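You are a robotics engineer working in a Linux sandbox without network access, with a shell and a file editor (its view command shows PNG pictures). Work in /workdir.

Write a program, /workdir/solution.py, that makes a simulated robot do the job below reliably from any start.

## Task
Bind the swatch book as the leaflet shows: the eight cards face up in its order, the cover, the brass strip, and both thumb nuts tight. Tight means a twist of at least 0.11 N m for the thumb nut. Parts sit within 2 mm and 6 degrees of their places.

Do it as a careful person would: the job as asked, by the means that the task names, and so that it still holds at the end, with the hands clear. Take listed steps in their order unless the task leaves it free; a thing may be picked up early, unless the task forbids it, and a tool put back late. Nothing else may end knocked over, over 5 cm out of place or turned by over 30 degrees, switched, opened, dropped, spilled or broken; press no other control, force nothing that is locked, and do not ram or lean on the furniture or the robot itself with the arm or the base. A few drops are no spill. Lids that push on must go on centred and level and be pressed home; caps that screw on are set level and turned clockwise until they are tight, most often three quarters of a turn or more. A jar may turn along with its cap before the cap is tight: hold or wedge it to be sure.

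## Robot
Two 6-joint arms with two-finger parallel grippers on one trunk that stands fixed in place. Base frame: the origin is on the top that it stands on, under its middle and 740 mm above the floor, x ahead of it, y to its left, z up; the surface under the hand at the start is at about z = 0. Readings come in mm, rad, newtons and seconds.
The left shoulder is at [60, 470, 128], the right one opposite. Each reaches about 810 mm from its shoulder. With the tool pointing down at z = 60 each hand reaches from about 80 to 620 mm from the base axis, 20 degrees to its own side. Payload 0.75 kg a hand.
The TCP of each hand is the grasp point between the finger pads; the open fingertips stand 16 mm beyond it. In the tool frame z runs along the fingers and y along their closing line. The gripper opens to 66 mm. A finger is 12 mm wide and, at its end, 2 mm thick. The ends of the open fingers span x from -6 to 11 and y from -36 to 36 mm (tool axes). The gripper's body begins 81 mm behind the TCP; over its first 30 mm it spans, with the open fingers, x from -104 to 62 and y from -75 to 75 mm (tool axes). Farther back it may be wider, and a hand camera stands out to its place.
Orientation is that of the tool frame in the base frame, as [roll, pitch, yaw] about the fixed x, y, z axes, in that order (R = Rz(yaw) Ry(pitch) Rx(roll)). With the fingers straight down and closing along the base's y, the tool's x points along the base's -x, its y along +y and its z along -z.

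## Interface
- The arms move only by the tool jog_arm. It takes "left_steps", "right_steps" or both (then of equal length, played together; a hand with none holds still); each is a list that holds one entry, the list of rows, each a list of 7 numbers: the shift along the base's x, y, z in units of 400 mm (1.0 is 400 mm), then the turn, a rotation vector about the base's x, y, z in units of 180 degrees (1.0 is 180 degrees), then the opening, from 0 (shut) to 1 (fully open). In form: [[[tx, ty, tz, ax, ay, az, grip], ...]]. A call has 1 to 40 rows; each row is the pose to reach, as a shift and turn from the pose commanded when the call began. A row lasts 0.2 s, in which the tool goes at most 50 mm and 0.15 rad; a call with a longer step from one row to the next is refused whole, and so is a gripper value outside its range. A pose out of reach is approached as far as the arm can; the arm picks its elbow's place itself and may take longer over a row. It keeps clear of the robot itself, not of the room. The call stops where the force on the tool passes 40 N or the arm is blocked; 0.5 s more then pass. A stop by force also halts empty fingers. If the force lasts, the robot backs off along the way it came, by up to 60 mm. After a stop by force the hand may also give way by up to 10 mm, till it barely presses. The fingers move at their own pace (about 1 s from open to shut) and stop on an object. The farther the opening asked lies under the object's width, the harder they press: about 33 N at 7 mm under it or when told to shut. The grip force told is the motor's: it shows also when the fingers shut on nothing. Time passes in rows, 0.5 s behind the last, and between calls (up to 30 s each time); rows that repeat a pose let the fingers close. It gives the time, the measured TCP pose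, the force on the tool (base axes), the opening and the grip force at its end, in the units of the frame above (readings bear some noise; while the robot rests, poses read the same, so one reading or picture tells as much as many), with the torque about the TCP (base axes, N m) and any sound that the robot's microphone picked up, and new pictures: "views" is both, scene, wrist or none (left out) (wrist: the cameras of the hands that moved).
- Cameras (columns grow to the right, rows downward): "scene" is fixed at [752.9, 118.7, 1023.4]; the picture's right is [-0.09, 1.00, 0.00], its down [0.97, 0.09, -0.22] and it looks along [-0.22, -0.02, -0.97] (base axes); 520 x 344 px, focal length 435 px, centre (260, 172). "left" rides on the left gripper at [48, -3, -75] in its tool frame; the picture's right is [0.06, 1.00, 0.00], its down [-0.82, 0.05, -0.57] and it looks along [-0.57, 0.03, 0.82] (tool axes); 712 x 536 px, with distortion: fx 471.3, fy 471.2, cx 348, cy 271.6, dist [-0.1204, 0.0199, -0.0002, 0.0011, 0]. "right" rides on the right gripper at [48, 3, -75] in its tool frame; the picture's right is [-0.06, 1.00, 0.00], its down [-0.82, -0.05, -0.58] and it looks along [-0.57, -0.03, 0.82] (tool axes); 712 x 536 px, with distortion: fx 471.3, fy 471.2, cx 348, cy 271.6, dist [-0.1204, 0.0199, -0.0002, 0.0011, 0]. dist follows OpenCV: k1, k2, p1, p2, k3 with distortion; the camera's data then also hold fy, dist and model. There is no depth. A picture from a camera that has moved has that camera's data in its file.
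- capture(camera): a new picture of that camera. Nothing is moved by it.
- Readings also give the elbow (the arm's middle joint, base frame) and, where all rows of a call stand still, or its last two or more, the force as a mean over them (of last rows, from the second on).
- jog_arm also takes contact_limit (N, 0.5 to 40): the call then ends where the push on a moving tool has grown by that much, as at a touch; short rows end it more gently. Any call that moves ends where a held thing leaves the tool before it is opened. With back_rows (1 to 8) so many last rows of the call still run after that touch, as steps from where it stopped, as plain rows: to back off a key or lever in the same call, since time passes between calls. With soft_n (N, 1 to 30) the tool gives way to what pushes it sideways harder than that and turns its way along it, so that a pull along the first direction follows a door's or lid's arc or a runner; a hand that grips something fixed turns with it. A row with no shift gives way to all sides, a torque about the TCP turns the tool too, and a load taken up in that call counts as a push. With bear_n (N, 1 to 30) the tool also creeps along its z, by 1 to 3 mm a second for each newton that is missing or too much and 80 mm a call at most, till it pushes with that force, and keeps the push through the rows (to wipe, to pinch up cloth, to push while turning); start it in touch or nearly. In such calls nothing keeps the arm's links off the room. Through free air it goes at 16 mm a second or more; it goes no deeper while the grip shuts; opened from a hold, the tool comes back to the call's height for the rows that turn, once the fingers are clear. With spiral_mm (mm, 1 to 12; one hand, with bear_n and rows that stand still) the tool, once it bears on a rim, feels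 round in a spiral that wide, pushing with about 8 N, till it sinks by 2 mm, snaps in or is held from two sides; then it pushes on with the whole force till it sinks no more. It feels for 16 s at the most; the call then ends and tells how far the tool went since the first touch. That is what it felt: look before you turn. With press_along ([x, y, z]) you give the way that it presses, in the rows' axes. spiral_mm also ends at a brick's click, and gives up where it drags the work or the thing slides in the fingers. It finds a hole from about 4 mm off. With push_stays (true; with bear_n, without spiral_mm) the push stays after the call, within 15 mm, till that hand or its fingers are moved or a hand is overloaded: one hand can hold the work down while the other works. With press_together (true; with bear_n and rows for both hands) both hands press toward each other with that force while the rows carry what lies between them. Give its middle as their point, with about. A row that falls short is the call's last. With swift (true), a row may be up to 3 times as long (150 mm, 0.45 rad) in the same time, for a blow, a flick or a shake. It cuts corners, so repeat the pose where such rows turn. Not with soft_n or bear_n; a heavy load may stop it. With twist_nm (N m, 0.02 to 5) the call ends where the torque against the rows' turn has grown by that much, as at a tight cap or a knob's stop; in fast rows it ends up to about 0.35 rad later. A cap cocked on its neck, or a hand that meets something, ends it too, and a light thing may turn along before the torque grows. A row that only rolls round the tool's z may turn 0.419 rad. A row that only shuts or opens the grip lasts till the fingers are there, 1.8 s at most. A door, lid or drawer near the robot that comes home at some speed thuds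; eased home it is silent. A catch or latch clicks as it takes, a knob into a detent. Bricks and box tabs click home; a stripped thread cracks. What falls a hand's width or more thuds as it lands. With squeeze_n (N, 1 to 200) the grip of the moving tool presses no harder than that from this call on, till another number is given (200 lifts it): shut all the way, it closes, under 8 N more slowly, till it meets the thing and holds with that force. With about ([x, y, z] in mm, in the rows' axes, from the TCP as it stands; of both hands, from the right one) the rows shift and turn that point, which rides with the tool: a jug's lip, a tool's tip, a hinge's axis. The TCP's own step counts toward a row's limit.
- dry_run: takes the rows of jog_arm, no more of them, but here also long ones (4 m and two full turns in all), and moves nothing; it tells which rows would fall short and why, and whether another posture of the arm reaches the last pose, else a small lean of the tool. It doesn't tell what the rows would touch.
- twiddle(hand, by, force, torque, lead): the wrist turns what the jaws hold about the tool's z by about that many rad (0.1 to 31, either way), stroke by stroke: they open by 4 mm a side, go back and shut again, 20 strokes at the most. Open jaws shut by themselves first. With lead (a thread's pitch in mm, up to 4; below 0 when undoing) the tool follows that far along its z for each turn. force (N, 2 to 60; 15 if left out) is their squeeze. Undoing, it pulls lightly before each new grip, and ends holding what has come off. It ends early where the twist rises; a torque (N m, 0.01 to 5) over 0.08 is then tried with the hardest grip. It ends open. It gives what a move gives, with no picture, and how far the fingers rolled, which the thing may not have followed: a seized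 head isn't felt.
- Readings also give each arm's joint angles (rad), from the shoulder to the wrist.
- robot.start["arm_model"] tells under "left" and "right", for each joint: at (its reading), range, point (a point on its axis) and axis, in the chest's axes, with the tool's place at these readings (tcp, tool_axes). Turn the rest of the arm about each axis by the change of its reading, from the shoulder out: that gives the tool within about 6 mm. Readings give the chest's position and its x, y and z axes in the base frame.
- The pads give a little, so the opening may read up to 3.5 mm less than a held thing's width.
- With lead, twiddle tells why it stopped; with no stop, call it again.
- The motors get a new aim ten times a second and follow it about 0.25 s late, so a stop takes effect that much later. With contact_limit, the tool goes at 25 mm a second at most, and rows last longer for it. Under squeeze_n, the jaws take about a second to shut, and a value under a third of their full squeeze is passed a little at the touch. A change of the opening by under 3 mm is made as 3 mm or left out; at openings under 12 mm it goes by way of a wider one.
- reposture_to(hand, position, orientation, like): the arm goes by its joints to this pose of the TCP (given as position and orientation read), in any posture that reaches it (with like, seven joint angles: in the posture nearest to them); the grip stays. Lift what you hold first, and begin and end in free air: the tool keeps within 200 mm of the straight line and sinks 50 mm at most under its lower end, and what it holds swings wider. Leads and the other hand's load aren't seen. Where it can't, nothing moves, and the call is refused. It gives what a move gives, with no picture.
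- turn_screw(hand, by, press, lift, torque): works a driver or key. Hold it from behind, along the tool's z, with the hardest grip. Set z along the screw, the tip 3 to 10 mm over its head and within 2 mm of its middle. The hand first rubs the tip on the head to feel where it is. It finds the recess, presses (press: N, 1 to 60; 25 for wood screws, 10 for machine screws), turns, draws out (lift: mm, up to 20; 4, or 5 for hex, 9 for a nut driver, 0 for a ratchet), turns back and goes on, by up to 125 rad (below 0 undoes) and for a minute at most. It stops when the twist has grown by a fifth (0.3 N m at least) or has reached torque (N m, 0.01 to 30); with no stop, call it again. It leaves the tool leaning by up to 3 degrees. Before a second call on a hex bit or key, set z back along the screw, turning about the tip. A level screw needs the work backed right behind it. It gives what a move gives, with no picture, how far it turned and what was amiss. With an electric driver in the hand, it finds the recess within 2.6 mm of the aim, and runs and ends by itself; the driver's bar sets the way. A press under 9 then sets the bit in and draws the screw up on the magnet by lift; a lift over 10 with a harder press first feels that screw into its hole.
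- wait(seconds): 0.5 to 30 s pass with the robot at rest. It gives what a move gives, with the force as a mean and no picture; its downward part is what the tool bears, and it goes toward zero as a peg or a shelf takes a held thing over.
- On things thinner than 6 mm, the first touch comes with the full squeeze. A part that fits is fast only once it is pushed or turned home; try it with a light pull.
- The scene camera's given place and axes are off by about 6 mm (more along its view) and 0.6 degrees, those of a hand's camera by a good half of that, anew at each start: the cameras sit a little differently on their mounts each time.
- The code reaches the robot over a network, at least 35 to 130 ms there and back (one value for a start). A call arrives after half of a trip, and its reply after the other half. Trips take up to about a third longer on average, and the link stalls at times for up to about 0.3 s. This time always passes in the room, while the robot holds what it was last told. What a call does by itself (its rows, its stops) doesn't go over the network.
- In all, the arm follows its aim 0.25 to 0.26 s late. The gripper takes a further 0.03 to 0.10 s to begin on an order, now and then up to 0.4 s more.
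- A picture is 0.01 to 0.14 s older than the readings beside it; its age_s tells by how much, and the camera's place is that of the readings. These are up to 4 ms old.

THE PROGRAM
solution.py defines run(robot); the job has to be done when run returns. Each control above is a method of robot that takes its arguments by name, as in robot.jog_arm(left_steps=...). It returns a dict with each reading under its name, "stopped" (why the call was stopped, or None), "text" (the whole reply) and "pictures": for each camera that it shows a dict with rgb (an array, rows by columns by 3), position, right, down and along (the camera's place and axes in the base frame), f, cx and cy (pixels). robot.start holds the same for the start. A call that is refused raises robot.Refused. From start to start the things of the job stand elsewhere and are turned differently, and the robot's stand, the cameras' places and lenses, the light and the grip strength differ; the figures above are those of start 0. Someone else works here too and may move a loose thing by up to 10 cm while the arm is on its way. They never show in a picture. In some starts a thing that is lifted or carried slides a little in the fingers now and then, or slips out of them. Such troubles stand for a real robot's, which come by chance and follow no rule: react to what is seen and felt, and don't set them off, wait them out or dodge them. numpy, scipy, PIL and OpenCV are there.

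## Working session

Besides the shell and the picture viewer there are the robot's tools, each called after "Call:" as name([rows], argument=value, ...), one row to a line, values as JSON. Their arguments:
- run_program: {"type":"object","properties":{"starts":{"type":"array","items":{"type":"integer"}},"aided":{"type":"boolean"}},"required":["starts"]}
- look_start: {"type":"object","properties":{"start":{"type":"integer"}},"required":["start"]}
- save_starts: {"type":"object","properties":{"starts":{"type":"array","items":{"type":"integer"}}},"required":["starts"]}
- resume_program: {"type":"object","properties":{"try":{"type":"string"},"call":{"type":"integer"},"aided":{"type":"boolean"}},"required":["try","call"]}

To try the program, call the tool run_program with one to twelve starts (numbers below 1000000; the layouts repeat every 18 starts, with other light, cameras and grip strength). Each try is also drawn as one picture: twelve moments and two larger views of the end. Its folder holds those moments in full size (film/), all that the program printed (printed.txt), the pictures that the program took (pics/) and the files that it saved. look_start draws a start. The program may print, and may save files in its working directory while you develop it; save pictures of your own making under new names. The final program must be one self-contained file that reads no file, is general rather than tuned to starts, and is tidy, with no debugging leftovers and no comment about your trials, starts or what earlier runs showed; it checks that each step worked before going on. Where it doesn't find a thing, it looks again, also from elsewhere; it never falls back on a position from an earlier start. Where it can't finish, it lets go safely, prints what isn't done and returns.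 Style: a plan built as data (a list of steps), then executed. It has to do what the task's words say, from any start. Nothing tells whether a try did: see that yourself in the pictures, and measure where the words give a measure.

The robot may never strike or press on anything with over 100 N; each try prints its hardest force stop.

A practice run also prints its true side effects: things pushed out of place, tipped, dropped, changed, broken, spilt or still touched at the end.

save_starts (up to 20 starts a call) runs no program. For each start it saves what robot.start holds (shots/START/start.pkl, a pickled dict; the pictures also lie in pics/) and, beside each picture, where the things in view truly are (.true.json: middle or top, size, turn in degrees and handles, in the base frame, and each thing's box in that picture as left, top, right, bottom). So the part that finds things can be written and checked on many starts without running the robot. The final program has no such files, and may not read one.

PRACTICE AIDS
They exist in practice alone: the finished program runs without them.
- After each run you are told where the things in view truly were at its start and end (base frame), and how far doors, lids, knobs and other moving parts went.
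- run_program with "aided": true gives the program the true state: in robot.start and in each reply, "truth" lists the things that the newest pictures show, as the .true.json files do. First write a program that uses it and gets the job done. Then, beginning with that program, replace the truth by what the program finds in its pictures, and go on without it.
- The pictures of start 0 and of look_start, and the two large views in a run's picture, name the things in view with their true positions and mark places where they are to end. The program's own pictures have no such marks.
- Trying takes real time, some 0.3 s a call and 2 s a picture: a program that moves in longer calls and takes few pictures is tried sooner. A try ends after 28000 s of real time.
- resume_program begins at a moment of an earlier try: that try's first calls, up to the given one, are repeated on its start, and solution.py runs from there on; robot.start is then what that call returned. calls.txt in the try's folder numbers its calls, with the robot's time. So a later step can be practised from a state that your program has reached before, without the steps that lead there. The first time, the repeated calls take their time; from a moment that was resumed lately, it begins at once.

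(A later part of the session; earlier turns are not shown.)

```bash
cd /workdir/dev; cat p5_*.py p6_*.py
```

```text
class Setback(Exception):
    """A step did not work; it may be tried again."""


class Arm:
    """One arm in the board's frame. It learns from its camera by how much its readings are off."""

    # Doubts about where the arm stands, about the zeros of its joints, and about where its fingers sit.
    PRIOR = np.concatenate([spread(1.0, 10), np.radians([2, 3, 3, 4, 4, 4]), spread(0.5, 1.0)])
    SLACK = np.array([4.5, 11.0, 6.0, 3.0, 2.0, 3.0]) * 1e-3

    def __init__(self, robot, hand):
        start = robot.start
        self.robot, self.hand, self.board = robot, hand, np.eye(4)
        chest = framed(start["chest axes"], start["chest position"])
        self.chain = Chain(start["arm_model"][hand], chest)
        self.errors, self.covariance, self.sightings = np.zeros(18), np.diag(self.PRIOR ** 2), []
        self.opening, self.lag = FULL_OPENING, np.zeros(6)
        self.held, self.grip = None, None       # a part, and its pose in the hand
        self.note(start)
        self.aim = self.chain.forward(self.joints)      # the commanded pose; the hand hangs somewhat under it
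        fingers = fit_edges(View(start["pictures"][hand]), finger_edges(self.width), inverse(MOUNTS[hand]), np.eye(4),
                            spread(0.35, 4), reach=60)
        self.mount = inverse(fingers.pose)

    def note(self, reply):
        spin = Rotation.from_euler("xyz", reply[f"{self.hand}_orientation"]).as_matrix()
        coarse = np.array(reply[f"{self.hand}_joint angles"], float)[JOINTS]
        fine = self.chain.solve(frame(spin, reply[f"{self.hand}_position"]), coarse)
        self.joints = fine if fine is not None and norm(fine - coarse) < 0.03 else coarse
        self.width = float(reply[f"{self.hand}_width"])
        return reply

    # Where the hand truly is

    def place_board(self, board):
        moved = inverse(board) @ self.board
        if norm(untwist(moved) / spread(0.4, 1.5)) > 1:
            self.board = board
            self.sightings = [(joints, moved @ seen, noise) for joints, seen, noise in self.sightings]

    @property
    def stand(self):
        shoulder = shift(*self.chain.points[1])
        return inverse(self.board) @ shoulder @ twist(self.errors[:6]) @ inverse(shoulder)

    @property
    def pose(self):
        return self.pose_at(self.joints)

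    def pose_at(self, joints):
        return self.stand @ self.chain.forward(joints + self.errors[6:12]) @ twist(self.errors[12:])

    def joints_for(self, pose, near=None):
        goal = inverse(self.stand) @ pose @ inverse(twist(self.errors[12:]))
        near = self.chain.rough(goal) if near is None else near + self.errors[6:12]
        joints = self.chain.solve(goal, near)
        return None if joints is None else joints - self.errors[6:12]

    @property
    def shoulder(self):
        return carry(self.stand, self.chain.points[1])

    def stretch(self, pose):
        """The share of its full length that the arm needs for this pose."""
        return norm(carry(pose, self.chain.wrist) - self.shoulder) / self.chain.length

    def link_balls(self, joints):
        """Balls that cover the arm. The upper arm runs to a corner behind the elbow."""
        _, axes, points = self.chain.links(joints + self.errors[6:12])
        corner = points[2] + 0.2 * np.cross(points[2] - points[1], axes[1])
        links = [np.linspace((*points[1], 20), (*corner, 20), 16), np.linspace((*points[2], 45), (*points[4], 45), 9)]
        return balls_at(self.stand, np.vstack(links))

    def slopes(self, joints):
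        """How each of the errors moves the hand, in its own frame."""
        pose, jacobian = self.chain.jacobian(joints + self.errors[6:12])
        standing = np.eye(6)
        standing[3:, :3] = np.cross(np.eye(3), pose[:3, 3] - self.chain.points[1]).T
        return np.hstack([np.kron(np.eye(2), pose[:3, :3].T) @ np.hstack([standing, jacobian]), np.eye(6)])

    def doubt(self):
        slopes = self.slopes(self.joints)
        return np.sqrt(np.diag(slopes @ self.covariance @ slopes.T))

    def learn(self, pose=None, covariance=None):
        """Fits the errors to the sightings of the hand; those from postures like the present one count most."""
        if pose is not None:
            self.sightings.append((self.joints, pose, covariance))
        nearest = sorted(((norm((joints - self.joints) * (1, 1, 1, 0.5, 0.5, 0.25)), joints, seen, noise)
                          for joints, seen, noise in self.sightings), key=lambda sighting: sighting[0])[:30]
        for _ in range(6):
            information, pull = np.diag(self.PRIOR ** -2), -self.errors / self.PRIOR ** 2
            for apart, joints, seen, noise in nearest:
                weight = inverse(noise + np.diag(spread(0.08 + 0.5 * apart, 0.2 + 3 * apart) ** 2))
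                miss, slopes = untwist(inverse(self.pose_at(joints)) @ seen), self.slopes(joints)
                weight = weight / (1 + miss @ weight @ miss / 12)
                information, pull = information + slopes.T @ weight @ slopes, pull + slopes.T @ weight @ miss
            self.covariance = inverse(information)
            step = self.covariance @ pull
            self.errors = self.errors + step
            if norm(step / self.PRIOR) < 0.01:
                break

    def view(self):
        view = View(self.robot.capture(camera=self.hand)["pictures"][self.hand])
        view.blocked = finger_mask(view, self.mount, self.width)
        view.pose = self.pose @ self.mount
        return view

    # Motion

    def jog(self, steps, **options):
        rows = [[*map(float, step[3:] / 400), *map(float, step[:3] / math.pi), self.opening / FULL_OPENING] for step in steps]
        reply = self.note(self.robot.jog_arm(**{f"{self.hand}_steps": [rows]}, **options))
        if reply["stopped"]:
            self.aim, self.lag = self.chain.forward(self.joints), np.zeros(6)
            raise Setback(f"the {self.hand} arm was stopped: {reply['stopped']}")
        self.aim = displaced(self.aim, steps[-1])
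        return reply

    def settle(self):
        """Makes sure that the commanded pose is the one on record. For free air only."""
        self.note(self.robot.reposture_to(hand=self.hand, position=self.aim[:3, 3].tolist(),
                                          orientation=Rotation.from_matrix(self.aim[:3, :3]).as_euler("xyz").tolist(),
                                          like=np.insert(self.joints, 2, 0.0).tolist()))

    def roll(self, angle, correction, torque=0.3, pace=0.38):
        """Turns the last joint, clockwise as the hand looks. Tells whether it met that torque and stopped.

        The shaking frees the other joints of their friction, so they follow the correction of the pose closely.
        """
        start, before = displaced(self.aim, np.kron(np.eye(2), self.stand[:3, :3].T) @ correction), self.pose
        angles = np.linspace(0, angle, 1 + math.ceil(abs(angle) / pace))
        self.lag = np.zeros(6)
        try:
            self.jog([gap(self.aim, start @ turn("z", math.degrees(angle))) for angle in angles], twist_nm=torque)
        except Setback as stop:
            if "torque" not in str(stop):
                raise
            self.jog([gap(self.aim, start @ turn("z", heading(inverse(before) @ self.pose)))])
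            return True
        return False

    def follow(self, postures, pace):
        """Moves through the postures at about pace mm a row. A joint that turns round first takes up its slack."""
        lag, last = self.lag, self.joints
        aims = [last + lag]
        for joints in postures:
            lead = np.clip(3 * (joints - last) + lag, -self.SLACK, self.SLACK) - lag
            lead = np.where(lead * (joints - last) > 0, lead, 0.0)
            if norm(lead) > 3e-3:
                aims.append(last + lag + lead)
            lag = lag + lead
            span = np.abs(joints - last) @ (600, 600, 450, 250, 250, 250)
            aims += list(np.linspace(last, joints, 1 + max(1, math.ceil(span / pace)))[1:] + lag)
            last = joints
        commanded = self.chain.solve(self.aim, aims[0])
        sag = np.zeros(6) if commanded is None else commanded - aims[0]
        poses = [self.chain.forward(aim + sag) for aim in aims]
        for first in range(0, len(poses) - 1, 16):
            self.jog([gap(poses[first], pose) for pose in poses[first + 1:first + 17]])
        self.lag = lag

    def line(self, goal, pace=6.0):
        """Moves the hand straight to a pose."""
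        start, postures = self.pose, [self.joints]
        whole = gap(start, goal)
        count = max(1, math.ceil(norm(whole[3:]) / 25), math.ceil(norm(whole[:3]) / 0.2))
        for share in np.arange(1, count + 1) / count:
            postures.append(self.reach(displaced(start, whole * share), postures[-1]))
        self.follow(postures[1:], pace)

    def reach(self, pose, near=None):
        joints = self.joints_for(pose, near)
        if joints is None:
            raise Setback(f"the {self.hand} arm cannot reach that far")
        return joints

    def above(self, joints, rise):
        """A posture with the hand that much higher, drawn in so that the arm stretches no farther."""
        pose = self.pose_at(joints)
        out = carry(pose, self.chain.wrist) - self.shoulder
        inward = out[:2] * max(0.0, rise * (out[2] + rise / 2)) / max(out[:2] @ out[:2], 400.0 ** 2)
        higher = self.joints_for(shift(*-inward, rise) @ pose, joints)
        return joints if higher is None else higher

    def carriage(self):
        """How the three big joints shift the wrist: as the readings count it, and truly."""
        ways = []
        for joints in (self.joints, self.joints + self.errors[6:12]):
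            _, axes, points = self.chain.links(joints)
            ways.append(np.cross(axes[:3], points[4] - points[:3]).T)
        return ways[0], self.stand[:3, :3] @ ways[1]

    def nudge(self, by):
        """Shifts the hand a little without turning a big joint round, which its slack would swallow."""
        read, true = self.carriage()
        turns = np.linalg.solve(true, by)
        turns = np.where(turns * self.lag[:3] < 0, 0.0, turns)
        step, count = np.r_[0, 0, 0, read @ turns], math.ceil(norm(by) / 1.5 + 0.01)
        self.jog([step * (row + 1) / count for row in range(count)])

    def come_down(self, goal, within):
        """Comes to a pose from above and aslant, so that each big joint arrives from one side only."""
        joints = self.reach(goal, self.joints)
        sinking = np.sign(self.reach(shift(z=-5) @ goal, joints) - joints)
        sinking[0] = 1.0 if joints[0] > self.joints[0] else -1.0
        _, axes, points = self.chain.links(joints + self.errors[6:12])
        ways = self.stand[:3, :3] @ np.cross(axes[:3], points[4] - points[:3]).T
        lead_in = -ways @ (sinking[:3] * (0.006, 0.010, 0.012))
        self.line(shift(*2.2 * lead_in) @ goal)
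        self.line(shift(*lead_in) @ goal, 3.0)
        self.lag[:3] = sinking[:3] * self.SLACK[:3]
        for _ in range(7):
            miss = goal[:3, 3] - self.pose[:3, 3]
            if norm(miss * (1, 1, 0.4)) < within or miss[2] > 1.5:
                break
            self.nudge(0.6 * miss)

    def sink(self, goal):
        """Lowers the hand to a pose in short steps that correct its course. It does not insist where it is held up."""
        allowed = self.pose[2, 3] - goal[2, 3] + 4
        while allowed > 0.5:
            miss = goal[:3, 3] - self.pose[:3, 3]
            if miss[2] > -0.7:
                break
            drop = min(-miss[2], 5.0, allowed)
            self.nudge((0.6 * miss[0], 0.6 * miss[1], -drop))
            allowed -= drop

    def rise(self, by, straight=22.0):
        """Lifts the hand straight out from between things, and then on."""
        top = raised(self.pose, min(by, straight))
        if self.joints_for(top, self.joints) is not None:
            self.line(top)
            by -= straight
        if by > 0:
            self.follow([self.above(self.joints, by)], 15.0)

    def wipe(self, by):
        """Moves the hand sideways while it bears down lightly."""
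        step, count = np.r_[0, 0, 0, self.stand[:3, :3].T @ by], math.ceil(norm(by) / 2.5)
        self.jog([step * max(row, 0) / count for row in range(-4, count + 1)], bear_n=2, press_along=[0, 0, -1])
        self.aim, self.lag = self.chain.forward(self.joints), np.zeros(6)

    def holds(self, part):
        return -4 < self.width - part.size[1] < 2

    def set_opening(self, opening, **options):
        self.opening = float(opening)
        return self.jog([np.zeros(6)] * 3, **options)


# ---------------------------------------------------------------------------
# Finding things in the scene camera's picture
# ---------------------------------------------------------------------------

PALETTE = [MAT, WOOD, TABLE, WHITE, BROWN, *CARD_COLOURS.values()]
SURROUNDINGS = (260, 440)


def inside(points, xs, ys):
    return (points[..., 0] > xs[0]) & (points[..., 0] < xs[1]) & (points[..., 1] > ys[0]) & (points[..., 1] < ys[1])


def yellowness(colours):
    return np.log(colours + 10) @ (0.5, 0.5, -1.0)


def best_place(points, maps, masks_of, angles):
    """Slides and turns masks over maps of these points. Gives the best product of the maps' scores, and its pose."""
    step, best = points[1, 0, 0] - points[0, 0, 0], (-np.inf, None)
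    for angle in angles:
        scores = 1.0
        for image, masks in zip(maps, masks_of(turn("z", -angle), step)):
            kernel = sum(weight * mask / mask.sum() for weight, mask in masks)
            scores = scores * cv2.filter2D(image.astype(np.float32), -1, kernel, borderType=cv2.BORDER_CONSTANT).clip(0)
        top = np.unravel_index(np.argmax(scores), scores.shape)
        if scores[top] > best[0]:
            best = float(scores[top]), shift(*points[top]) @ turn("z", angle)
    return best


def find_board(view):
    """The board's pose in the base frame, or None. Leaves the camera's pose in the board's frame."""
    def masks_of(back, step):
        local = carry(back, grid(440, 440, step))
        mat = within(local, MAT_HALF)
        return [[(1.0, mat), (-0.5, within(local, np.add(MAT_HALF, (20, 90))) & ~mat)]]

    points = grid(450, 750, 6, MAT_Z) + (450, 0, 0)
    colours = np.log(view.colours(view.pixels(points)) + 10)
    _, place = best_place(points, [ramp(colours[..., 1] - colours[..., 0], -0.05, 0.2)], masks_of, range(-45, 46, 3))
    edges, boxes = board_model()
    edges = edges[edges.kind != LINE] + plate("back").edges.at(JIG)
    guesses = [inverse(view.pose) @ place @ shift(z=-MAT_Z) @ turn("z", flip) for flip in (0, 180)]
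    fit = max((fit_edges(view, edges, guess, guess, spread((0.5, 0.5, 2), (8, 8, 10)), boxes, 16) for guess in guesses),
              key=lambda fit: fit.found)
    if fit.share < 0.4:
        return None
    board, view.pose = view.pose @ fit.pose, inverse(fit.pose)
    return shift(*board[:2, 3]) @ turn("z", heading(board))


def light_on_mat(view):
    """How much brighter than usual the picture shows the mat, colour by colour."""
    pixels = view.pixels(grid(*MAT_HALF, 8, MAT_Z))
    colours = view.colours(pixels)[view.shows(pixels)]
    logs = np.log(colours + 10) - np.log(np.add(MAT, 10))
    like = (np.ptp(logs, axis=1) < 0.2) & (np.abs(logs.mean(1)) < 0.55)
    return np.median(colours[like], 0) / MAT if like.sum() > 8 else np.ones(3)


def likeness(colours, light):
    """For each colour of the palette, how much these colours look like it rather than like the others."""
    seen = np.log(colours[..., None, :] / light + 10)
    known = np.log(np.minimum(PALETTE, 255 / light) + 10)
    lighter = seen.mean(-1) - known.mean(-1)
    seen, known = seen - seen.mean(-1, keepdims=True), known - known.mean(-1, keepdims=True)
    strength = np.clip(np.sum(seen * known, -1) / (np.sum(known ** 2, -1) + 1e-6), 0.75, 1.3)
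    odds = np.exp(-np.sum((seen - strength[..., None] * known) ** 2, -1) / 0.008 - lighter ** 2 / 0.08)
    return dict(zip(PALETTE, np.moveaxis(odds / (odds.sum(-1, keepdims=True) + 1e-7), -1, 0)))


def find_plate(view, part):
    """The pose of a plate that lies face up, supposing it as high as on its rests, or None."""
    half = np.array(part.size) / 2

    def masks_of(back, step):
        local = carry(back, grid(84, 84, step))
        face, ring = within(local, half), within(local, half, 9) & ~within(local, half)
        if part.name == "strip":
            return [[(1.0, face), (-1.0, ring)]]
        label = inside(local, *TITLE) if part.name == "cover" else inside(local, *LABEL) & ~inside(local, *SWATCH)
        return [[(1.0, face & ~label), (-0.3, ring)], [(1.0, label), (-0.5, face & ~label), (-0.5, ring)]]

    def maps(points):
        pixels = view.pixels(points)
        colours, free = view.colours(pixels), view.shows(pixels, 0)
        if part.name == "strip":
            return [ramp(yellowness(colours / light), 0.45, 0.75) * free]
        paleness = ramp((colours / light).min(-1), min(part.colour), min(WHITE))
        return [likeness(colours, light)[part.colour] * free, ramp(paleness, 0.15, 0.7)]

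    light, z = light_on_mat(view), REST_Z + part.size[2]
    points = grid(*SURROUNDINGS, 5, z)
    _, place = best_place(points, maps(points), masks_of, range(0, 360, 10))
    points = grid(90, 90, 2) + place[:3, 3]
    score, place = best_place(points, maps(points), masks_of, heading(place) + np.arange(-8, 9, 2))
    return place if score > 0.15 else None


def find_nuts(view):
    """Places of small brass things, supposing them on the mat, the likeliest first."""
    step = 1.5
    points = grid(*SURROUNDINGS, step, MAT_Z + 9)
    yellow = cv2.GaussianBlur(yellowness(view.colours(view.pixels(points))), (0, 0), 4 / step)
    around = [np.roll(yellow, np.rint(19 / step * np.array([math.cos(angle), math.sin(angle)])).astype(int), (0, 1))
              for angle in np.arange(12) * math.pi / 6]
    scores = (yellow - np.percentile(around, 80, axis=0)) * view.shows(view.pixels(points), 10)
    scores[~within(points, SURROUNDINGS, -20)] = 0
    places = []
    while scores.max() > 0.15 and len(places) < 6:
        top = points[np.unravel_index(np.argmax(scores), scores.shape)]
        places.append(shift(*top))
        scores[np.linalg.norm(points - top, axis=-1) < 18] = 0
    return places


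def find_leaflet(view):
    """The pose of the middle of the leaflet's lower edge, with y along that edge and x down the sheet, or None."""
    across, up, side = np.arange(-200, 201, 20.0), np.arange(-120, -10, 10.0), LEAFLET_SIZE[1] / 2
    paper = [(-8, y, 0) for y in across] + [(x, way * (side - 5), 0) for x in up for way in (-1, 1)]
    beside = [(8, y, 0) for y in across] + [(x, way * (side + 8), 0) for x in up for way in (-1, 1)]
    colours = np.log(view.rgb + 10)
    cool = colours[..., 2] - colours[..., 0]
    cool = ramp(cool, *np.percentile(cool, (15, 85))).astype(np.float32)
    offsets, best = grid(90, 300, 4).reshape(-1, 1, 3) + (-220, 0, 0), (0.2, None)
    for yaw in range(-15, 16, 3):
        slope = turn("z", yaw) @ turn("y", LEAFLET_SLOPE)
        pixels = view.pixels(carry(slope, paper + beside) + offsets).astype(np.float32)
        seen = cv2.remap(cool, pixels[..., 0], pixels[..., 1], cv2.INTER_LINEAR, borderMode=cv2.BORDER_REPLICATE)
        scores = np.mean(seen[:, :len(paper)] - seen[:, len(paper):], 1)
        if scores.max() > best[0]:
            best = scores.max(), shift(*offsets[np.argmax(scores), 0]) @ slope
    return best[1]


def block_out(view, boxes):
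    """Marks the parts of the picture that boxes take up, with a small margin."""
    signs = np.array(list(itertools.product((-1, 1), repeat=3)))
    for pose, half in boxes:
        corners = carry(inverse(view.pose) @ pose, signs * np.add(half, (3.5, 3.5, 0)))
        if corners[:, 2].min() > 20:
            cv2.fillConvexPoly(view.blocked, cv2.convexHull(view.project(corners).astype(np.int32)), 1)
```

```bash
cd /workdir/dev; cat p7_*.py p8_*.py
```

```text
# ---------------------------------------------------------------------------
# The bench: what is known of the work place, and moving about in it
# ---------------------------------------------------------------------------

LOOKOUTS = [(-70, 200, 200), (-30, 150, 130), (0, 230, 170), (-60, 120, 220), (-60, 20, 190), (30, 90, 150), (-110, 300, 190)]


class Bench:
    def __init__(self, robot):
        self.robot = robot
        self.edges, self.fixtures = board_model()
        self.back, self.plates = plate("back"), {name: plate(name) for name in LEAFLET_ORDER}
        self.nuts = [thumb_nut("first thumb nut"), thumb_nut("second thumb nut")]
        self.parts = [self.back, *self.plates.values(), *self.nuts]
        self.back.pose, self.back.seat, self.leaflet = JIG, np.eye(4), []
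        self.arms = [Arm(robot, hand) for hand in ("left", "right")]
        self.place_board(View(robot.start["pictures"]["scene"]))

    @property
    def stack_height(self):
        return sum(part.size[2] for part in self.plates.values() if part.seat is not None)

    @property
    def posts(self):
        return [(self.back.pose @ shift(x, HOLE_Y, POST_HEIGHT / 2), (2.5, 2.5, POST_HEIGHT / 2)) for x in (-HOLE_X, HOLE_X)]

    def lying(self, but=None):
        away = [but] + [arm.held for arm in self.arms]
        return [part for part in self.parts if part.pose is not None and part not in away]

    def ground(self, but=None):
        """The boxes on which a part may lie flat."""
        table, board = (shift(z=-50), (1000, 1000, 50)), (shift(z=MAT_Z / 2), (*BOARD_HALF, MAT_Z / 2))
        return [table, board] + self.fixtures + [part.box() for part in self.lying(but)]

    def obstacles(self, but=None):
        return self.ground(but) + self.posts + self.leaflet

    def screens(self, arm, but=None):
        """The boxes that may hide things from a hand's camera."""
        held = [arm.held.box(arm.pose @ arm.grip)] if arm.held not in (None, but) else []
        return self.fixtures + held + [part.box() for part in self.lying(but)]

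    # Finding

    def place_board(self, view):
        """Takes the places of the board and the leaflet from a scene picture. Tells whether it shows the board."""
        board = find_board(view)
        if board is not None:
            foot = find_leaflet(view)
            if foot is not None:
                self.leaflet = [(foot @ shift(-LEAFLET_SIZE[0] / 2, 0, -2), (*np.divide(LEAFLET_SIZE, 2), 6))]
            for arm in self.arms:
                arm.place_board(board)
        return board is not None

    def lay(self, view, part, place):
        """Notes a part as lying where the camera's line of sight through a place meets what is there."""
        eye, boxes = view.pose[:3, 3], self.ground(part) + self.posts
        for _ in range(2):
            pose = part.resting(place, boxes)
            place = shift(*(eye - place[:3, 3]) * (pose[2, 3] - 4 * part.is_nut - place[2, 3]) / (eye[2] - place[2, 3])) @ place
        part.pose = part.resting(place, boxes)

    def spot(self, view, wanted):
        """Looks for loose parts anywhere in a picture. Only the part whose turn it is may have fallen on the book."""
        loose, book = [part for part in self.parts if part.seat is None], [part for part in self.parts if part.seat is not None]
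        block_out(view, self.leaflet + [part.box() for part in book if part.colour == BRASS])
        for part in (part for part in loose if not part.is_nut):
            place = find_plate(view, part) if part in wanted else None
            if place is not None:
                self.lay(view, part, place)
            block_out(view, [other.box() for other in book + [part] if other.pose is not None] + self.posts)
        places = find_nuts(view)
        for nut in sorted((part for part in loose if part.is_nut), key=lambda nut: nut.pose is None):
            near = [index for index, place in enumerate(places) if nut.pose is not None and norm((place - nut.pose)[:2, 3]) < 15]
            if near:
                places.pop(near[0])
            elif places and nut in wanted:
                self.lay(view, nut, places.pop(0))

    def survey(self):
        """Finds all loose parts with the scene camera."""
        for arm in self.arms:
            self.park(arm)
        view = View(self.robot.capture(camera="scene")["pictures"]["scene"])
        if not self.place_board(view):
            raise Setback("the scene camera does not show the board")
        self.spot(view, self.parts)

    def lookout(self, arm, x, y, z):
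        side = np.sign(arm.shoulder[1])
        self.travel(arm, shift(x, side * y, z) @ turn("z", -side * 30) @ DOWN)
        return self.look(arm)

    def get_bearings(self, arm):
        """Lets a hand's camera see the board from high up, and then from lower down."""
        for place in LOOKOUTS:
            self.lookout(arm, *place)
            if len(arm.sightings) >= 3:
                return
        raise Setback(f"the {arm.hand} camera does not make out the board")

    def clues(self, part):
        """Pauses whenever it has a place for a part: where it was, then by the scene camera, then by those of the hands."""
        if part.pose is not None:
            yield
        part.pose = None
        self.survey()
        for arm, place in [(None, None), *itertools.product(self.arms, LOOKOUTS[2:])]:
            if arm:
                self.spot(self.lookout(arm, *place), [part])
            if part.pose is not None:
                yield
            part.pose = None

    # Looking closely

    def register(self, arm, view, edges, least, reach, slack=0.0):
        """Learns from these edges in a hand's picture where that hand truly is. Tells whether they were there."""
        tool = inverse(arm.mount)
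        fit = fit_edges(view, edges, inverse(view.pose), tool, np.hypot(1.3 * arm.doubt(), least), self.screens(arm), reach)
        if fit.share < 0.4 or fit.found < 10:
            return False
        arm.learn(inverse(fit.pose) @ tool, fit.covariance + np.diag(spread(0.3 * slack, slack) ** 2))
        view.pose = arm.pose @ arm.mount
        return True

    def look(self, arm):
        """A picture of a hand's camera, placed by the board in it; if need be by the loose parts first."""
        arm.learn()
        view = arm.view()
        if max(arm.doubt()[:3]) > 0.025 or not self.register(arm, view, self.edges, spread(0.4, 1.2), 24):
            landmarks = sum((part.edges.at(part.pose) for part in self.lying()), self.edges)
            if self.register(arm, view, landmarks, spread(1.5, 5), 80, slack=2.0):
                self.register(arm, view, self.edges, spread(0.2, 0.6), 12)
        return view

    def match(self, arm, view, part, guess, sigma, reach, edges=None):
        """Fits a part to the picture near a guess. The fit's pose is on the board."""
        boxes = [(inverse(guess) @ pose, half) for pose, half in self.screens(arm, part)]
        seen = inverse(view.pose) @ guess
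        fit = fit_edges(view, part.edges if edges is None else edges, seen, seen, sigma, boxes, reach)
        fit.pose = twist(untwist(view.pose @ fit.pose))
        return fit

    def ways_to_lie(self, part):
        """Guesses at a lying part's pose, each with its spread; first the pose on record."""
        if part.is_nut:
            yield part.pose, spread(0.5, (4, 4, 0.15)) if toppled(part.pose) < 6 else spread((4, 4, 0.1), 2)
            middle = (part.pose @ NUT_MIDDLE)[:3, 3]
            levels = heights(grid(12, 12, 6).reshape(-1, 3) + middle, self.ground(part))
            for (by, count), level in itertools.product(((0, 1), (21, 6), (43, 10), (90, 12), (180, 1)), {min(levels), max(levels)}):
                for toward in np.arange(count) * 360 / count:
                    yield part.tipped((*middle[:2], level), toward, by), spread((8, 8, 0.1), 4.5) if by else spread(0.5, (6, 6, 3))
        else:
            yield part.pose, spread((1.5, 1.5, 2.5), (4, 4, 1.5))
            starts = part.pose, part.resting(part.pose, self.ground(part))
            for (roll, pitch, rise), start in itertools.product(
                    ((0, 0, 0), (20, 0, 5), (-20, 0, 5), (0, 14, 10), (0, -14, 10), (0, 0, 18), (38, 0, 12), (-38, 0, 12)), starts):
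                yield raised(start, rise) @ turn("x", roll) @ turn("y", pitch), spread((8, 6, 6), (7, 7, 7))

    def locate(self, arm, part):
        """Looks where a lying part is exactly. Tells whether it is about where it was seen."""
        view, fits = self.look(arm), []
        for guess, sigma in self.ways_to_lie(part):
            for reach in (80 if fits else 50, 8):
                edges = nut_outline((inverse(guess) @ view.pose)[:3, 3]) if part.is_nut else None
                fit = self.match(arm, view, part, guess, sigma, reach, edges)
                guess = fit.pose
                if not fits:
                    break
            fit.merit += 3 * (not fits or toppled(fit.pose) < 3)
            fits.append(fit)
            if fit.good and fit.share > 0.88 and (len(fits) == 1 or not part.is_nut):
                break
        best = max(fits, key=lambda fit: fit.merit)
        if best.good and part.is_nut:
            tipping = Rotation.align_vectors([best.pose[:3, 2]], [part.pose[:3, 2]])[0].as_matrix()
            part.pose = frame(tipping @ part.pose[:3, :3], best.pose[:3, 3])
        elif best.good:
            part.pose = best.pose
        return best.good

    def check_grip(self, arm):
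        """Looks how the part sits in the fingers, unless its face is turned away."""
        view, part = self.look(arm), arm.held
        if toppled(inverse(arm.grip) @ arm.mount @ DOWN) > 60 and part.is_nut:
            return
        near = spread(1, (2, 2, 0.3)) if part.is_nut else spread((3, 5, 2), 2)
        for sigma, reach in ((near, 40), (spread((4, 15, 3), (8, 2, 5)), 100)):
            fit = self.match(arm, view, part, arm.pose @ arm.grip, sigma, reach)
            if fit.good:
                arm.grip = inverse(arm.pose) @ fit.pose
                return
        raise Setback(f"the {part.name} is not in the fingers as it should be")

    def sight_nut(self, arm, nut):
        """Looks where a nut on its post is at the height on record; on brass only its hole shows well. Gives the eye."""
        view = self.look(arm)
        seen = inverse(view.pose) @ nut.pose
        fit = fit_edges(view, nut_hole(STEP), seen, seen, spread(0.05, (2.5, 2.5, 0.05)), reach=36)
        if fit.found < 7:
            raise Setback(f"the {nut.name} is not on its post")
        nut.pose = frame(self.back.pose[:3, :3], (view.pose @ fit.pose)[:3, 3])
        return view.pose[:3, 3]

    def locate_posts(self, view, above):
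        """The back has some play in its jig."""
        seen = inverse(view.pose) @ self.back.pose
        edges = post_edges(inverse(seen)[:3, 3], above)
        fit = fit_edges(view, edges, seen, seen, spread((0.01, 0.01, 0.4), (0.6, 0.6, 0.01)), reach=12)
        if fit.share > 0.5:
            self.back.pose = twist(untwist(view.pose @ fit.pose))

    # Moving

    def room(self, arm, joints, balls, obstacles):
        return least_gap(np.vstack([balls_at(arm.pose_at(joints), balls), arm.link_balls(joints)]), obstacles)

    def travel(self, arm, goal):
        """Takes a hand to a pose, by a way that is high enough to clear everything."""
        for other in self.arms:
            if other is not arm:
                self.park(other)
        self.swing(arm, arm.reach(goal))

    def swing(self, arm, end):
        balls, obstacles = hand_balls(arm.width), self.obstacles()
        if arm.held:
            balls = np.vstack([balls, np.pad(carry(arm.grip, arm.held.underside()), ((0, 0), (0, 1)), constant_values=4)])
        wanted = min(14.0, *(self.room(arm, joints, balls, obstacles) - 1 for joints in (arm.joints, end)))
        best = (-np.inf, None)
        for first, last in sorted(itertools.product((0, 30, 60, 110), repeat=2), key=sum):
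            way = [arm.joints, arm.above(arm.joints, first), arm.above(end, last), end]
            room = min(self.room(arm, joints, balls, obstacles) for start, stop in zip(way, way[1:])
                       for joints in np.linspace(start, stop, 2 + int(norm(stop - start) / 0.06)))
            best = max(best, (room, way), key=lambda entry: entry[0])
            if room > wanted:
                break
        arm.follow(best[1][1:], 34.0)

    def lift(self, arm):
        """Lifts the held part straight up, and off the posts if it is on them or beside them."""
        pose, top = arm.pose @ arm.grip, self.back.pose[2, 3] + POST_HEIGHT
        near = covered(np.array([post[:3, 3] for post, _ in self.posts]), [arm.held.box(pose)], 12).any()
        rise = max(22.0, near * (top + 8 - carry(pose, arm.held.underside())[:, 2].min()))
        arm.rise(rise, rise)

    def park(self, arm):
        """Puts a hand straight ahead of its shoulder, out of the other's way and out of the scene camera's sight of the board."""
        pose = shift(*arm.shoulder + (330, 0, 50)) @ DOWN
        if norm((arm.pose - pose)[:3, 3]) > 50:
            self.swing(arm, arm.reach(pose))
            arm.settle()


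# ---------------------------------------------------------------------------
# Choosing the hand, the grip and, where one grip cannot do it, a place to rest a part on the way
# ---------------------------------------------------------------------------

TO_SEAT, RELAY, DRAG = range(3)


@dataclass
class Leg:
    """One move of a part."""
    cost: float
    arm: Arm
    grasp: np.ndarray       # the hand's pose in the part's frame
    to: np.ndarray          # the part's pose at the end
    kind: int = TO_SEAT


RELAY_COST = 4.0
NUT_RELEASES = [(0, 0.0), (18, 1.5), (43, 6.0), (90, 18.0)]     # tilts at which a nut may be set down, with their costs
STROKE, CLEAR_OF_NUT = 3.0, 36.0


def opening_for(part):
    return min(FULL_OPENING, part.size[1] + 14)


def plate_grasps(part):
    """Grips across a plate, with their costs. The fingertips reach below it, or stand on what it lies on."""
    heavy = 1.0 if part.name in CARD_COLOURS else 2.0
    for flip, lean, offset, (dip, cost) in itertools.product((0, 180), range(-35, 36, 5), (0, -12, 12, -24, 24, -42, 42),
                                                             ((4.0, 0.0), (0.0, 3.0))):
        hand = turn("z", flip) @ DOWN @ turn("y", lean)
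        tips = carry(hand, TIP_CORNERS)
        depth = part.size[2] + dip * (1 + abs(lean) / 100) + tips[:, 2].min()
        yield cost * (1 + abs(lean) / 10) + heavy * (offset / 30) ** 2, shift(offset - tips[:, 0].mean(), 0, -depth) @ hand


def nut_grasps(leans):
    """Grips across a nut's head, with their costs. Without a lean the hand's axis is the nut's."""
    for yaw, lean, (depth, cost) in itertools.product(range(0, 360, 15), leans, ((5.2, 0.0), (2.5, 3.0))):
        hand = turn("z", yaw) @ DOWN @ turn("y", lean)
        yield cost + min((lean / 60) ** 2, 2), NUT_MIDDLE @ hand @ shift(-min(abs(lean) / 20, 2.6), 0, depth - TIP_CORNERS[0, 2])


def touches():
    """Ways to set the shut fingertips on a plate's face, with their costs."""
    for yaw, lean, offset in itertools.product(range(0, 360, 30), range(-30, 31, 15), (0, -20, 20)):
        hand = turn("z", yaw) @ DOWN @ turn("y", lean)
        yield (offset / 20) ** 2, shift(*(offset, 0, 0) - min(carry(hand, TIP_CORNERS), key=lambda tip: tip[2])) @ hand


def strain(arm, pose, rise):
    """What speaks against a pose of the hand: a lean, a slanting view, an arm near its full stretch."""
    stretch = arm.stretch(raised(pose, rise))
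    if stretch > 0.982 or pose[2, 2] > -0.6:
        return math.inf
    slant = max(0.0, tilt(pose @ arm.mount) - 36)
    return (tilt(pose) / 25) ** 2 + (slant / 20) ** 2 + 3 * float(ramp(stretch, 0.94, 0.982)) ** 2


def crowding(bench, arm, pose, balls, obstacles, overlap):
    """What speaks against a pose of the hand for lack of room. The balls may overlap things by that much."""
    joints = arm.joints_for(pose)
    if joints is None or abs(joints[5]) > 2.9:
        return math.inf
    room = bench.room(arm, joints, balls, obstacles)
    return math.inf if room < -overlap else (min(room, 0.0) / 1.5) ** 2 + (joints[5] / 4) ** 2


def best_leg(bench, part, start, ends, grasps, end_rise, limit=40.0, widths=None):
    """The cheapest way to take a part from a pose to any of the ends with one grip, or None."""
    obstacles, balls = bench.obstacles(part), hand_balls(*widths or (part.size[1], opening_for(part)))
    options = []
    for arm, (cost, grasp) in itertools.product(bench.arms, grasps):
        cost += strain(arm, start @ grasp, 45)
        if cost < limit:
            options += [Leg(cost + extra + strain(arm, end @ grasp, end_rise), arm, grasp, end) for extra, end in ends]
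    best, at_start = None, {}
    for leg in sorted(options, key=lambda leg: leg.cost):
        if leg.cost >= limit:
            break
        key = leg.arm.hand, id(leg.grasp)
        if key not in at_start:
            at_start[key] = crowding(bench, leg.arm, start @ leg.grasp, balls, obstacles, 2.8)
        leg.cost += at_start[key]
        if leg.cost < limit:
            leg.cost += crowding(bench, leg.arm, raised(leg.to @ leg.grasp, 4), balls, obstacles, 9.0)
        if leg.cost < limit:
            best, limit = leg, leg.cost
    return best


def grasps_of(part):
    if not part.is_nut:
        return list(plate_grasps(part))
    reach = 50 + 10 * round(toppled(part.pose) / 10)
    return list(nut_grasps(range(-reach, reach + 1, 10)))


def free_places(bench, part):
    """Where a part can be put down for a while, each place with its poses and their costs, the best pose first."""
    others = [other.box() for other in bench.lying(part)]
    if not part.is_nut:
        return [[(0.0, rest @ shift(z=part.size[2]) @ turn("z", yaw))] for rest in CARD_RESTS for yaw in (0, 180)
                if not covered(carry(rest, grid(66, 33, 11)), others, 4).any()]
    points, spots = grid(100, 140, 10, MAT_Z).reshape(-1, 3), []
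    for point in sorted(points[~covered(points, bench.fixtures + others, 28)], key=lambda point: norm(point[:2] - JIG[:2, 3])):
        if len(spots) < 3 and all(norm(point - spot) > 70 for spot in spots):
            spots.append(point)
    spin = turn("z", math.degrees(math.atan2(part.pose[2, 1], -part.pose[2, 0])) * (6 < toppled(part.pose) < 170))
    return [[(cost, part.tipped(spot, toward, by) @ spin) for by, cost in NUT_RELEASES if by < toppled(part.pose) + 10
             for toward in range(0, 360, 30)] for spot in spots]


def best_drag(bench, part):
    """The way to pull a plate with the fingertips to where there is most room for a grip, or None."""
    boxes, points, balls = bench.ground(part) + bench.posts, part.underside(4.0), hand_balls(part.size[1], opening_for(part))
    hands = [shift(offset, 0, TIP_CORNERS[0, 2] - part.size[2]) @ DOWN for offset in (0, -20, 20, -40, 40)]
    options = []
    for angle in range(0, 360, 30):
        pose = part.pose
        for step in range(1, 10):
            moved = shift(*carry(turn("z", angle), (5, 0, 0))) @ pose
            under = carry(moved, points)
            if np.max(heights(under, boxes) - under[:, 2]) > 3:
                break
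            pose = part.resting(moved, boxes)
            if step % 3 == 0:
                room = max(least_gap(balls_at(pose @ hand, balls[balls[:, 2] > -60]), boxes) for hand in hands)
                options.append((tilt(pose) / 4 + max(0.0, 3 - room) + step / 8 + abs(pose[0, 3]) / 50, pose))
    leg = best_leg(bench, part, part.pose, options, list(touches()), 30, widths=(0,)) if options else None
    return leg and Leg(leg.cost, leg.arm, leg.grasp, leg.to, DRAG)


def best_carry(bench, part, seat):
    """The next carry that brings a part to its seat on the back, or None."""
    turns = range(0, 360, 15) if part.is_nut else (0, 180) if part.name == "strip" else (0,)
    seats = [(0.0, bench.back.pose @ seat @ turn("z", yaw)) for yaw in turns]
    grasps = grasps_of(part)
    final = list(nut_grasps([0])) if part.is_nut else grasps
    rise = POST_HEIGHT + part.size[2] + 24 - seat[2, 3]
    tipped = part.is_nut and toppled(part.pose) > 6
    best = None if tipped else best_leg(bench, part, part.pose, seats, final, rise)
    for ends in free_places(bench, part):
        limit = (best.cost if best else 70.0) - RELAY_COST
        onward = best_leg(bench, part, ends[0][1], seats, final, rise, limit)
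        rest = onward.cost if onward else 2 * RELAY_COST if tipped else 50.0
        first = best_leg(bench, part, part.pose, ends, grasps, 35, limit - rest) if rest < limit else None
        if first:
            best = Leg(first.cost + rest + RELAY_COST, first.arm, first.grasp, first.to, RELAY)
    return best


def next_leg(bench, part, seat):
    """A carry; or for a plate that lies steeply, hemmed in, or has twice eluded the fingers, a pull toward the open."""
    awkward = not part.is_nut and (part.misses % 3 == 2 or tilt(part.pose) > 16 and part.pose[2, 3] < 35)
    leg = best_drag(bench, part) if awkward else None
    return leg or best_carry(bench, part, seat) or (None if part.is_nut else best_drag(bench, part))


def watcher(bench, part, pose):
    """A hand whose camera looks at this pose of a part from near by."""
    for arm in bench.arms:
        if norm((arm.pose - pose)[:3, 3]) < 100:
            return arm
    leg = best_leg(bench, part, raised(pose, 60), [(0.0, raised(pose, 60))], grasps_of(bench.back), 0)
    if leg is None:
        raise Setback(f"no hand can get a look at the {part.name}")
    bench.travel(leg.arm, leg.to @ leg.grasp)
    return leg.arm


def round_nut(bench, nut, yaw):
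    """The hand's pose for turning a nut that is on its post."""
    return frame(bench.back.pose[:3, :3], nut.pose[:3, 3]) @ shift(z=8) @ turn("z", yaw) @ DOWN


def best_stroke(bench, nut):
    """The hand that has most room to turn a nut on its post, and the yaw from which its strokes start."""
    obstacles, balls, options = bench.obstacles(nut), hand_balls(CLEAR_OF_NUT), []
    for arm, yaw in itertools.product(bench.arms, range(0, 360, 20)):
        poses = [round_nut(bench, nut, yaw - angle) for angle in np.linspace(0, math.degrees(STROKE), 9)]
        postures = [arm.joints_for(pose) for pose in poses] if arm.stretch(poses[0]) < 0.98 else [None]
        if all(joints is not None for joints in postures):
            rolls = np.array(postures)[:, 5]
            if np.ptp(rolls) < STROKE + 0.2 and np.abs(rolls).max() < 2.85:
                room = min(bench.room(arm, joints, balls[balls[:, 2] < -30], obstacles) for joints in postures)
                options.append((strain(arm, poses[0], 30) + max(0.0, 15 - room) / 3 + abs(rolls.mean()) / 10, arm, yaw))
    if not options:
        raise Setback(f"no hand can turn the {nut.name}")
    return min(options, key=lambda option: option[0])[1:]
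```

```bash
cd /workdir/dev; cat p9_*.py pa_*.py
```

```text
# ---------------------------------------------------------------------------
# Handling
# ---------------------------------------------------------------------------

def relocate(bench, arm, part):
    before = part.pose
    if not bench.locate(arm, part) or not alike(before, part.pose, 30, 15):
        raise Setback(f"the {part.name} is not where it was seen")


def approach(bench, part, seat):
    """Takes an open hand over a part. Gives the move to make with it from there."""
    for _ in bench.clues(part):
        for attempt in range(4):
            leg, expected = next_leg(bench, part, seat), part.pose
            if leg is None:
                break
            bench.travel(leg.arm, raised(part.pose @ leg.grasp, 45))
            leg.arm.set_opening(opening_for(part))
            if not bench.locate(leg.arm, part):
                break
            if alike(expected, part.pose, 4 + 4 * attempt, 6):
                return leg
    raise Setback(f"the {part.name} is not to be found where a hand can get at it")


def pick(bench, arm, part, grasp):
    for _ in range(3):
        arm.come_down(raised(part.pose @ grasp, 16), 1.0)
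        relocate(bench, arm, part)
        miss = gap(arm.pose, part.pose @ grasp)
        if norm(miss[3:5]) < 2.5 and norm(miss[:3]) < math.radians(2.5):
            break
    arm.sink(part.pose @ grasp)
    arm.set_opening(0, squeeze_n=12 if part.name in CARD_COLOURS else 20)
    part.misses += 1
    if not arm.holds(part):
        raise Setback(f"the fingers did not close on the {part.name}")
    arm.held, arm.grip = part, inverse(arm.pose) @ part.pose
    bench.lift(arm)
    bench.check_grip(arm)
    part.misses = 0


def drag(arm, part, touch, to):
    arm.set_opening(0, squeeze_n=12)
    arm.come_down(raised(part.pose @ touch, 8), 1.5)
    arm.sink(part.pose @ touch)
    arm.wipe((to - part.pose)[:3, 3] * (1, 1, 0))
    part.pose, part.misses = to, 0
    arm.rise(40)
    arm.settle()


def let_go(arm):
    part = arm.held
    arm.set_opening(opening_for(part))
    part.pose, arm.held = arm.pose @ arm.grip, None


def set_down(bench, arm, place):
    part = arm.held
    arm.come_down(raised(place @ inverse(arm.grip), 10), 1.0)
    arm.sink(raised(place @ inverse(arm.grip), 1.0))
    let_go(arm)
    if toppled(part.pose) < 30:
        part.pose = part.resting(part.box()[0], bench.ground(part))
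    arm.rise(40)


def fetch(bench, part, seat):
    """Gets a part into a hand that can take it to its seat. Gives that carry."""
    for _ in range(7):
        leg = approach(bench, part, seat)
        if leg.kind == DRAG:
            drag(leg.arm, part, leg.grasp, leg.to)
        else:
            pick(bench, leg.arm, part, leg.grasp)
            if leg.kind == TO_SEAT:
                return leg
            bench.travel(leg.arm, raised(leg.to @ inverse(leg.arm.grip), 35))
            bench.check_grip(leg.arm)
            set_down(bench, leg.arm, leg.to)
        leg.arm.set_opening(opening_for(part))
        bench.locate(leg.arm, part)
    raise Setback(f"the {part.name} does not come within reach")


def put_aside(bench, arm):
    part = arm.held
    bench.lift(arm)
    part.pose, grasp = arm.pose @ arm.grip, inverse(arm.grip)
    obstacles, balls = bench.obstacles(part), hand_balls(part.size[1], opening_for(part))
    _, place = min(((cost + strain(arm, end @ grasp, 35) + crowding(bench, arm, raised(end @ grasp, 4), balls, obstacles, 9.0), end)
                    for ends in free_places(bench, part) for cost, end in ends), key=lambda option: option[0])
    bench.travel(arm, raised(place @ grasp, 35))
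    set_down(bench, arm, place)


# ---------------------------------------------------------------------------
# Binding
# ---------------------------------------------------------------------------

SEATING = 0.08                  # N m: more than a nut takes while it runs free
TWISTS = (0.14, 0.125, 0.112)   # N m: the proofs of tightness; the job asks for 0.11
FEED = PITCH / math.tau         # mm for each radian


def off_posts(bench, part, pose):
    """For a part at this pose: how far its holes are beside the posts at worst, and their greatest height over the back."""
    holes = [(0, 0)] if part.is_nut else [(x, 0 if part.name == "strip" else HOLE_Y) for x in (-HOLE_X, HOLE_X)]
    holes = carry(inverse(bench.back.pose) @ pose, [(x, y, -part.size[2]) for x, y in holes])
    return float(np.hypot(np.abs(holes[:, 0]) - HOLE_X, holes[:, 1] - HOLE_Y).max()), float(holes[:, 2].max())


def thread(bench, arm, seat):
    """Lowers the held part over the posts' tips. Gives the hand's pose for any height of the part over the back."""
    part = arm.held
    seat = shift(z=part.size[2] - seat[2, 3]) @ seat

    def over(height):
        return bench.back.pose @ raised(seat, height) @ inverse(arm.grip)

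    bench.travel(arm, over(POST_HEIGHT + 24))
    bench.check_grip(arm)
    for attempt in range(8):
        arm.come_down(over(POST_HEIGHT + 3.5), 0.35)
        bench.check_grip(arm)
        if off_posts(bench, part, arm.pose @ arm.grip)[0] < (0.55 if part.is_nut else 0.8) + 0.1 * attempt:
            arm.sink(over(POST_HEIGHT + 1))
            arm.sink(over(POST_HEIGHT - (4 if part.is_nut else 7)))
            bench.check_grip(arm)
            beside, height = off_posts(bench, part, arm.pose @ arm.grip)
            if beside < 1.8 and height < POST_HEIGHT - 1.8:
                return over
        arm.rise(14)
    raise Setback(f"the {part.name} does not go onto the posts")


def plate_seat(bench, part):
    return shift(0, HOLE_Y * (part.name == "strip"), bench.stack_height + part.size[2])


def stack(bench, name):
    """Puts a plate on the posts, on top of those that are there."""
    part = bench.plates[name]
    leg = fetch(bench, part, plate_seat(bench, part))
    over = thread(bench, leg.arm, inverse(bench.back.pose) @ leg.to)
    tips = carry(inverse(leg.arm.grip), TIP_CORNERS)[:, 2].min() + part.size[2]
    leg.arm.sink(over(bench.stack_height + 1.5 + max(0.0, -tips)))
    let_go(leg.arm)
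    leg.arm.rise(60)


def is_stacked(bench, name):
    part, below = bench.plates[name], bench.stack_height
    seat = plate_seat(bench, part)
    if part.pose is not None and norm((part.pose - bench.back.pose @ seat)[:2, 3]) > 25:
        return False
    arm = watcher(bench, part, bench.back.pose @ seat)
    view = bench.look(arm)
    fit = bench.match(arm, view, part, bench.back.pose @ seat, spread((4, 1, 0.7), (0.8, 0.8, 3)), 24)
    if not fit.good:
        return False
    bench.locate_posts(view, seat[2, 3])
    part.pose = fit.pose
    beside, height = off_posts(bench, part, part.pose)
    if beside < 2.2 and -2.5 < height - below < 9:
        part.pose, part.seat = bench.back.pose @ seat, seat
    return part.seat is not None


def nut_seat(index):
    return shift((-HOLE_X, HOLE_X)[index], HOLE_Y, THREAD_START + NUT_SIZE[2])


def start_nut(bench, index):
    """Sets a nut on its post."""
    leg = fetch(bench, bench.nuts[index], nut_seat(index))
    thread(bench, leg.arm, inverse(bench.back.pose) @ leg.to)
    let_go(leg.arm)
    leg.arm.rise(22)


def measure_nut(bench, arm, nut, yaw):
    """Sights a nut on its post from two sides. Gives how far it is beside the post, and how far above the strip."""
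    crossing, pull = np.zeros((3, 3)), np.zeros(3)
    for angle in (math.degrees(STROKE), 0):
        bench.travel(arm, raised(round_nut(bench, nut, yaw - angle), 30))
        eye = bench.sight_nut(arm, nut)
        ray = nut.pose[:3, 3] - eye
        across = np.eye(3) - np.outer(ray, ray) / (ray @ ray)
        crossing, pull = crossing + across, pull + across @ eye
    nut.pose = frame(nut.pose[:3, :3], np.linalg.solve(crossing, pull))
    beside, height = off_posts(bench, nut, nut.pose)
    return beside, height - bench.stack_height


def is_on_post(bench, index):
    nut = bench.nuts[index]
    elsewhere, nut.pose = nut.pose, bench.back.pose @ nut_seat(index)
    try:
        arm, yaw = best_stroke(bench, nut)
        beside, height = measure_nut(bench, arm, nut, yaw)
    except Setback:
        beside = height = math.inf
    if beside < 2.2 and -1.5 < height < 8:
        nut.seat = nut_seat(index)
    elif not 4 < height < 16:
        nut.pose = elsewhere
    return nut.seat is not None


def roll_freely(arm, angle, correction):
    if arm.roll(angle, correction):
        raise Setback(f"the {arm.hand} fingers caught on something")


def centre_on(arm, goal):
    """Brings the open fingers exactly to a pose, by rolling to and fro."""
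    for attempt in range(6):
        miss = gap(arm.pose, goal) * (1, 1, 0, 1, 1, 1)
        if max(math.degrees(norm(miss[:2])), norm(miss[3:5]), abs(miss[5])) < 1.3 + 0.2 * attempt:
            return
        roll_freely(arm, 1.2, 0.85 * miss)
        roll_freely(arm, -1.2, np.zeros(6))
    raise Setback(f"the {arm.hand} hand does not come to rest over the nut")


def stroke(bench, arm, nut, yaw, angle, torque, pace):
    """Grips a nut, turns it clockwise and goes back with open fingers. Tells whether the nut stood up to that torque."""
    press = 1.2 * min(angle, 1.0)
    bench.sight_nut(arm, nut)
    centre_on(arm, round_nut(bench, nut, yaw))
    arm.set_opening(0, squeeze_n=200)
    if not arm.holds(nut):
        raise Setback(f"the fingers did not close on the {nut.name}")
    start = arm.pose
    stopped = arm.roll(angle, np.r_[0, 0, 0, 0, 0, -FEED * angle - press], torque, pace)
    arm.set_opening(CLEAR_OF_NUT)
    turned = math.radians(heading(inverse(start) @ arm.pose @ turn("z", -90)) + 90)
    roll_freely(arm, -turned, np.r_[0, 0, 0, 0, 0, press + FEED * (angle - turned)])
    nut.pose = raised(nut.pose, -np.clip(off_posts(bench, nut, nut.pose)[1] - bench.stack_height, 0, FEED * max(turned, 0)))
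    return stopped


def tighten(bench, index):
    """Runs a nut down till it meets the strip, and then tries it with more than the twist asked."""
    nut, twists = bench.nuts[index], list(TWISTS)
    arm, yaw = best_stroke(bench, nut)
    _, height = measure_nut(bench, arm, nut, yaw)
    arm.settle()
    arm.set_opening(CLEAR_OF_NUT)
    centre_on(arm, raised(round_nut(bench, nut, yaw), 11))
    for _ in range(math.ceil(max(height, 0) / (FEED * STROKE)) + 8):
        near = off_posts(bench, nut, nut.pose)[1] - bench.stack_height < 1.5
        if stroke(bench, arm, nut, yaw, STROKE, SEATING if near else TWISTS[0], 0.1 if near else 0.3):
            nut.tight = stroke(bench, arm, nut, yaw, 0.5, twists.pop(0), 0.05)
            if nut.tight or not twists:
                break
    arm.rise(22)


def is_tight(bench, index):
    nut = bench.nuts[index]
    if nut.tight:
        arm, yaw = best_stroke(bench, nut)
        nut.tight = measure_nut(bench, arm, nut, yaw)[1] < 1.8
    return nut.tight


# ---------------------------------------------------------------------------
# The job
# ---------------------------------------------------------------------------

def get_ready(bench):
    bench.survey()
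    for arm in bench.arms:
        bench.get_bearings(arm)


def is_ready(bench):
    return all(len(arm.sightings) >= 3 for arm in bench.arms)


def stand_clear(bench):
    """Empties the hands and takes them out of the way."""
    for arm in bench.arms:
        if arm.held:
            arm.set_opening(0)
            if arm.holds(arm.held):
                put_aside(bench, arm)
            else:
                arm.held.pose, arm.held = None, None
        if arm.pose[2, 3] < 120:
            arm.set_opening(min(FULL_OPENING, max(arm.opening, arm.width + 12)))
            arm.rise(60)
    for arm in bench.arms:
        bench.park(arm)


def is_clear(bench):
    return all(arm.held is None and arm.pose[2, 3] > 120 for arm in bench.arms)


@dataclass
class Step:
    what: str
    action: object
    check: object
    arguments: tuple = ()
    tries: int = 8
    vital: bool = True      # the steps after it build on it


PLAN = [Step("find the kit", get_ready, is_ready),
        *(Step(f"put the {name} on the posts", stack, is_stacked, (name,)) for name in LEAFLET_ORDER),
        *(Step(f"set thumb nut {index + 1} on its post", start_nut, is_on_post, (index,)) for index in (0, 1)),
        *(Step(f"tighten thumb nut {index + 1}", tighten, is_tight, (index,), tries=3, vital=False) for index in (0, 1))]
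FINISH = Step("take the hands clear", stand_clear, is_clear, tries=3)


def carry_out(bench, step):
    """Does a step and checks it. After trouble it clears the hands, looks anew, and goes on from what it finds."""
    for attempt in range(step.tries):
        try:
            if attempt:
                stand_clear(bench)
                bench.survey()
                if step.check(bench, *step.arguments):
                    return True
            step.action(bench, *step.arguments)
            if step.check(bench, *step.arguments):
                return True
            print(f"Trouble with '{step.what}': it does not pass its check")
        except (Setback, bench.robot.Refused, ValueError) as trouble:
            print(f"Trouble with '{step.what}': {trouble}")
    return False


def run(robot):
    bench, undone = Bench(robot), []
    for index, step in enumerate(PLAN):
        if not carry_out(bench, step):
            undone += PLAN[index:] if step.vital else [step]
            if step.vital:
                break
    if not carry_out(bench, FINISH):
        undone.append(FINISH)
    print("Not done: " + "; ".join(step.what for step in undone) if undone else "The swatch book is bound.")
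```

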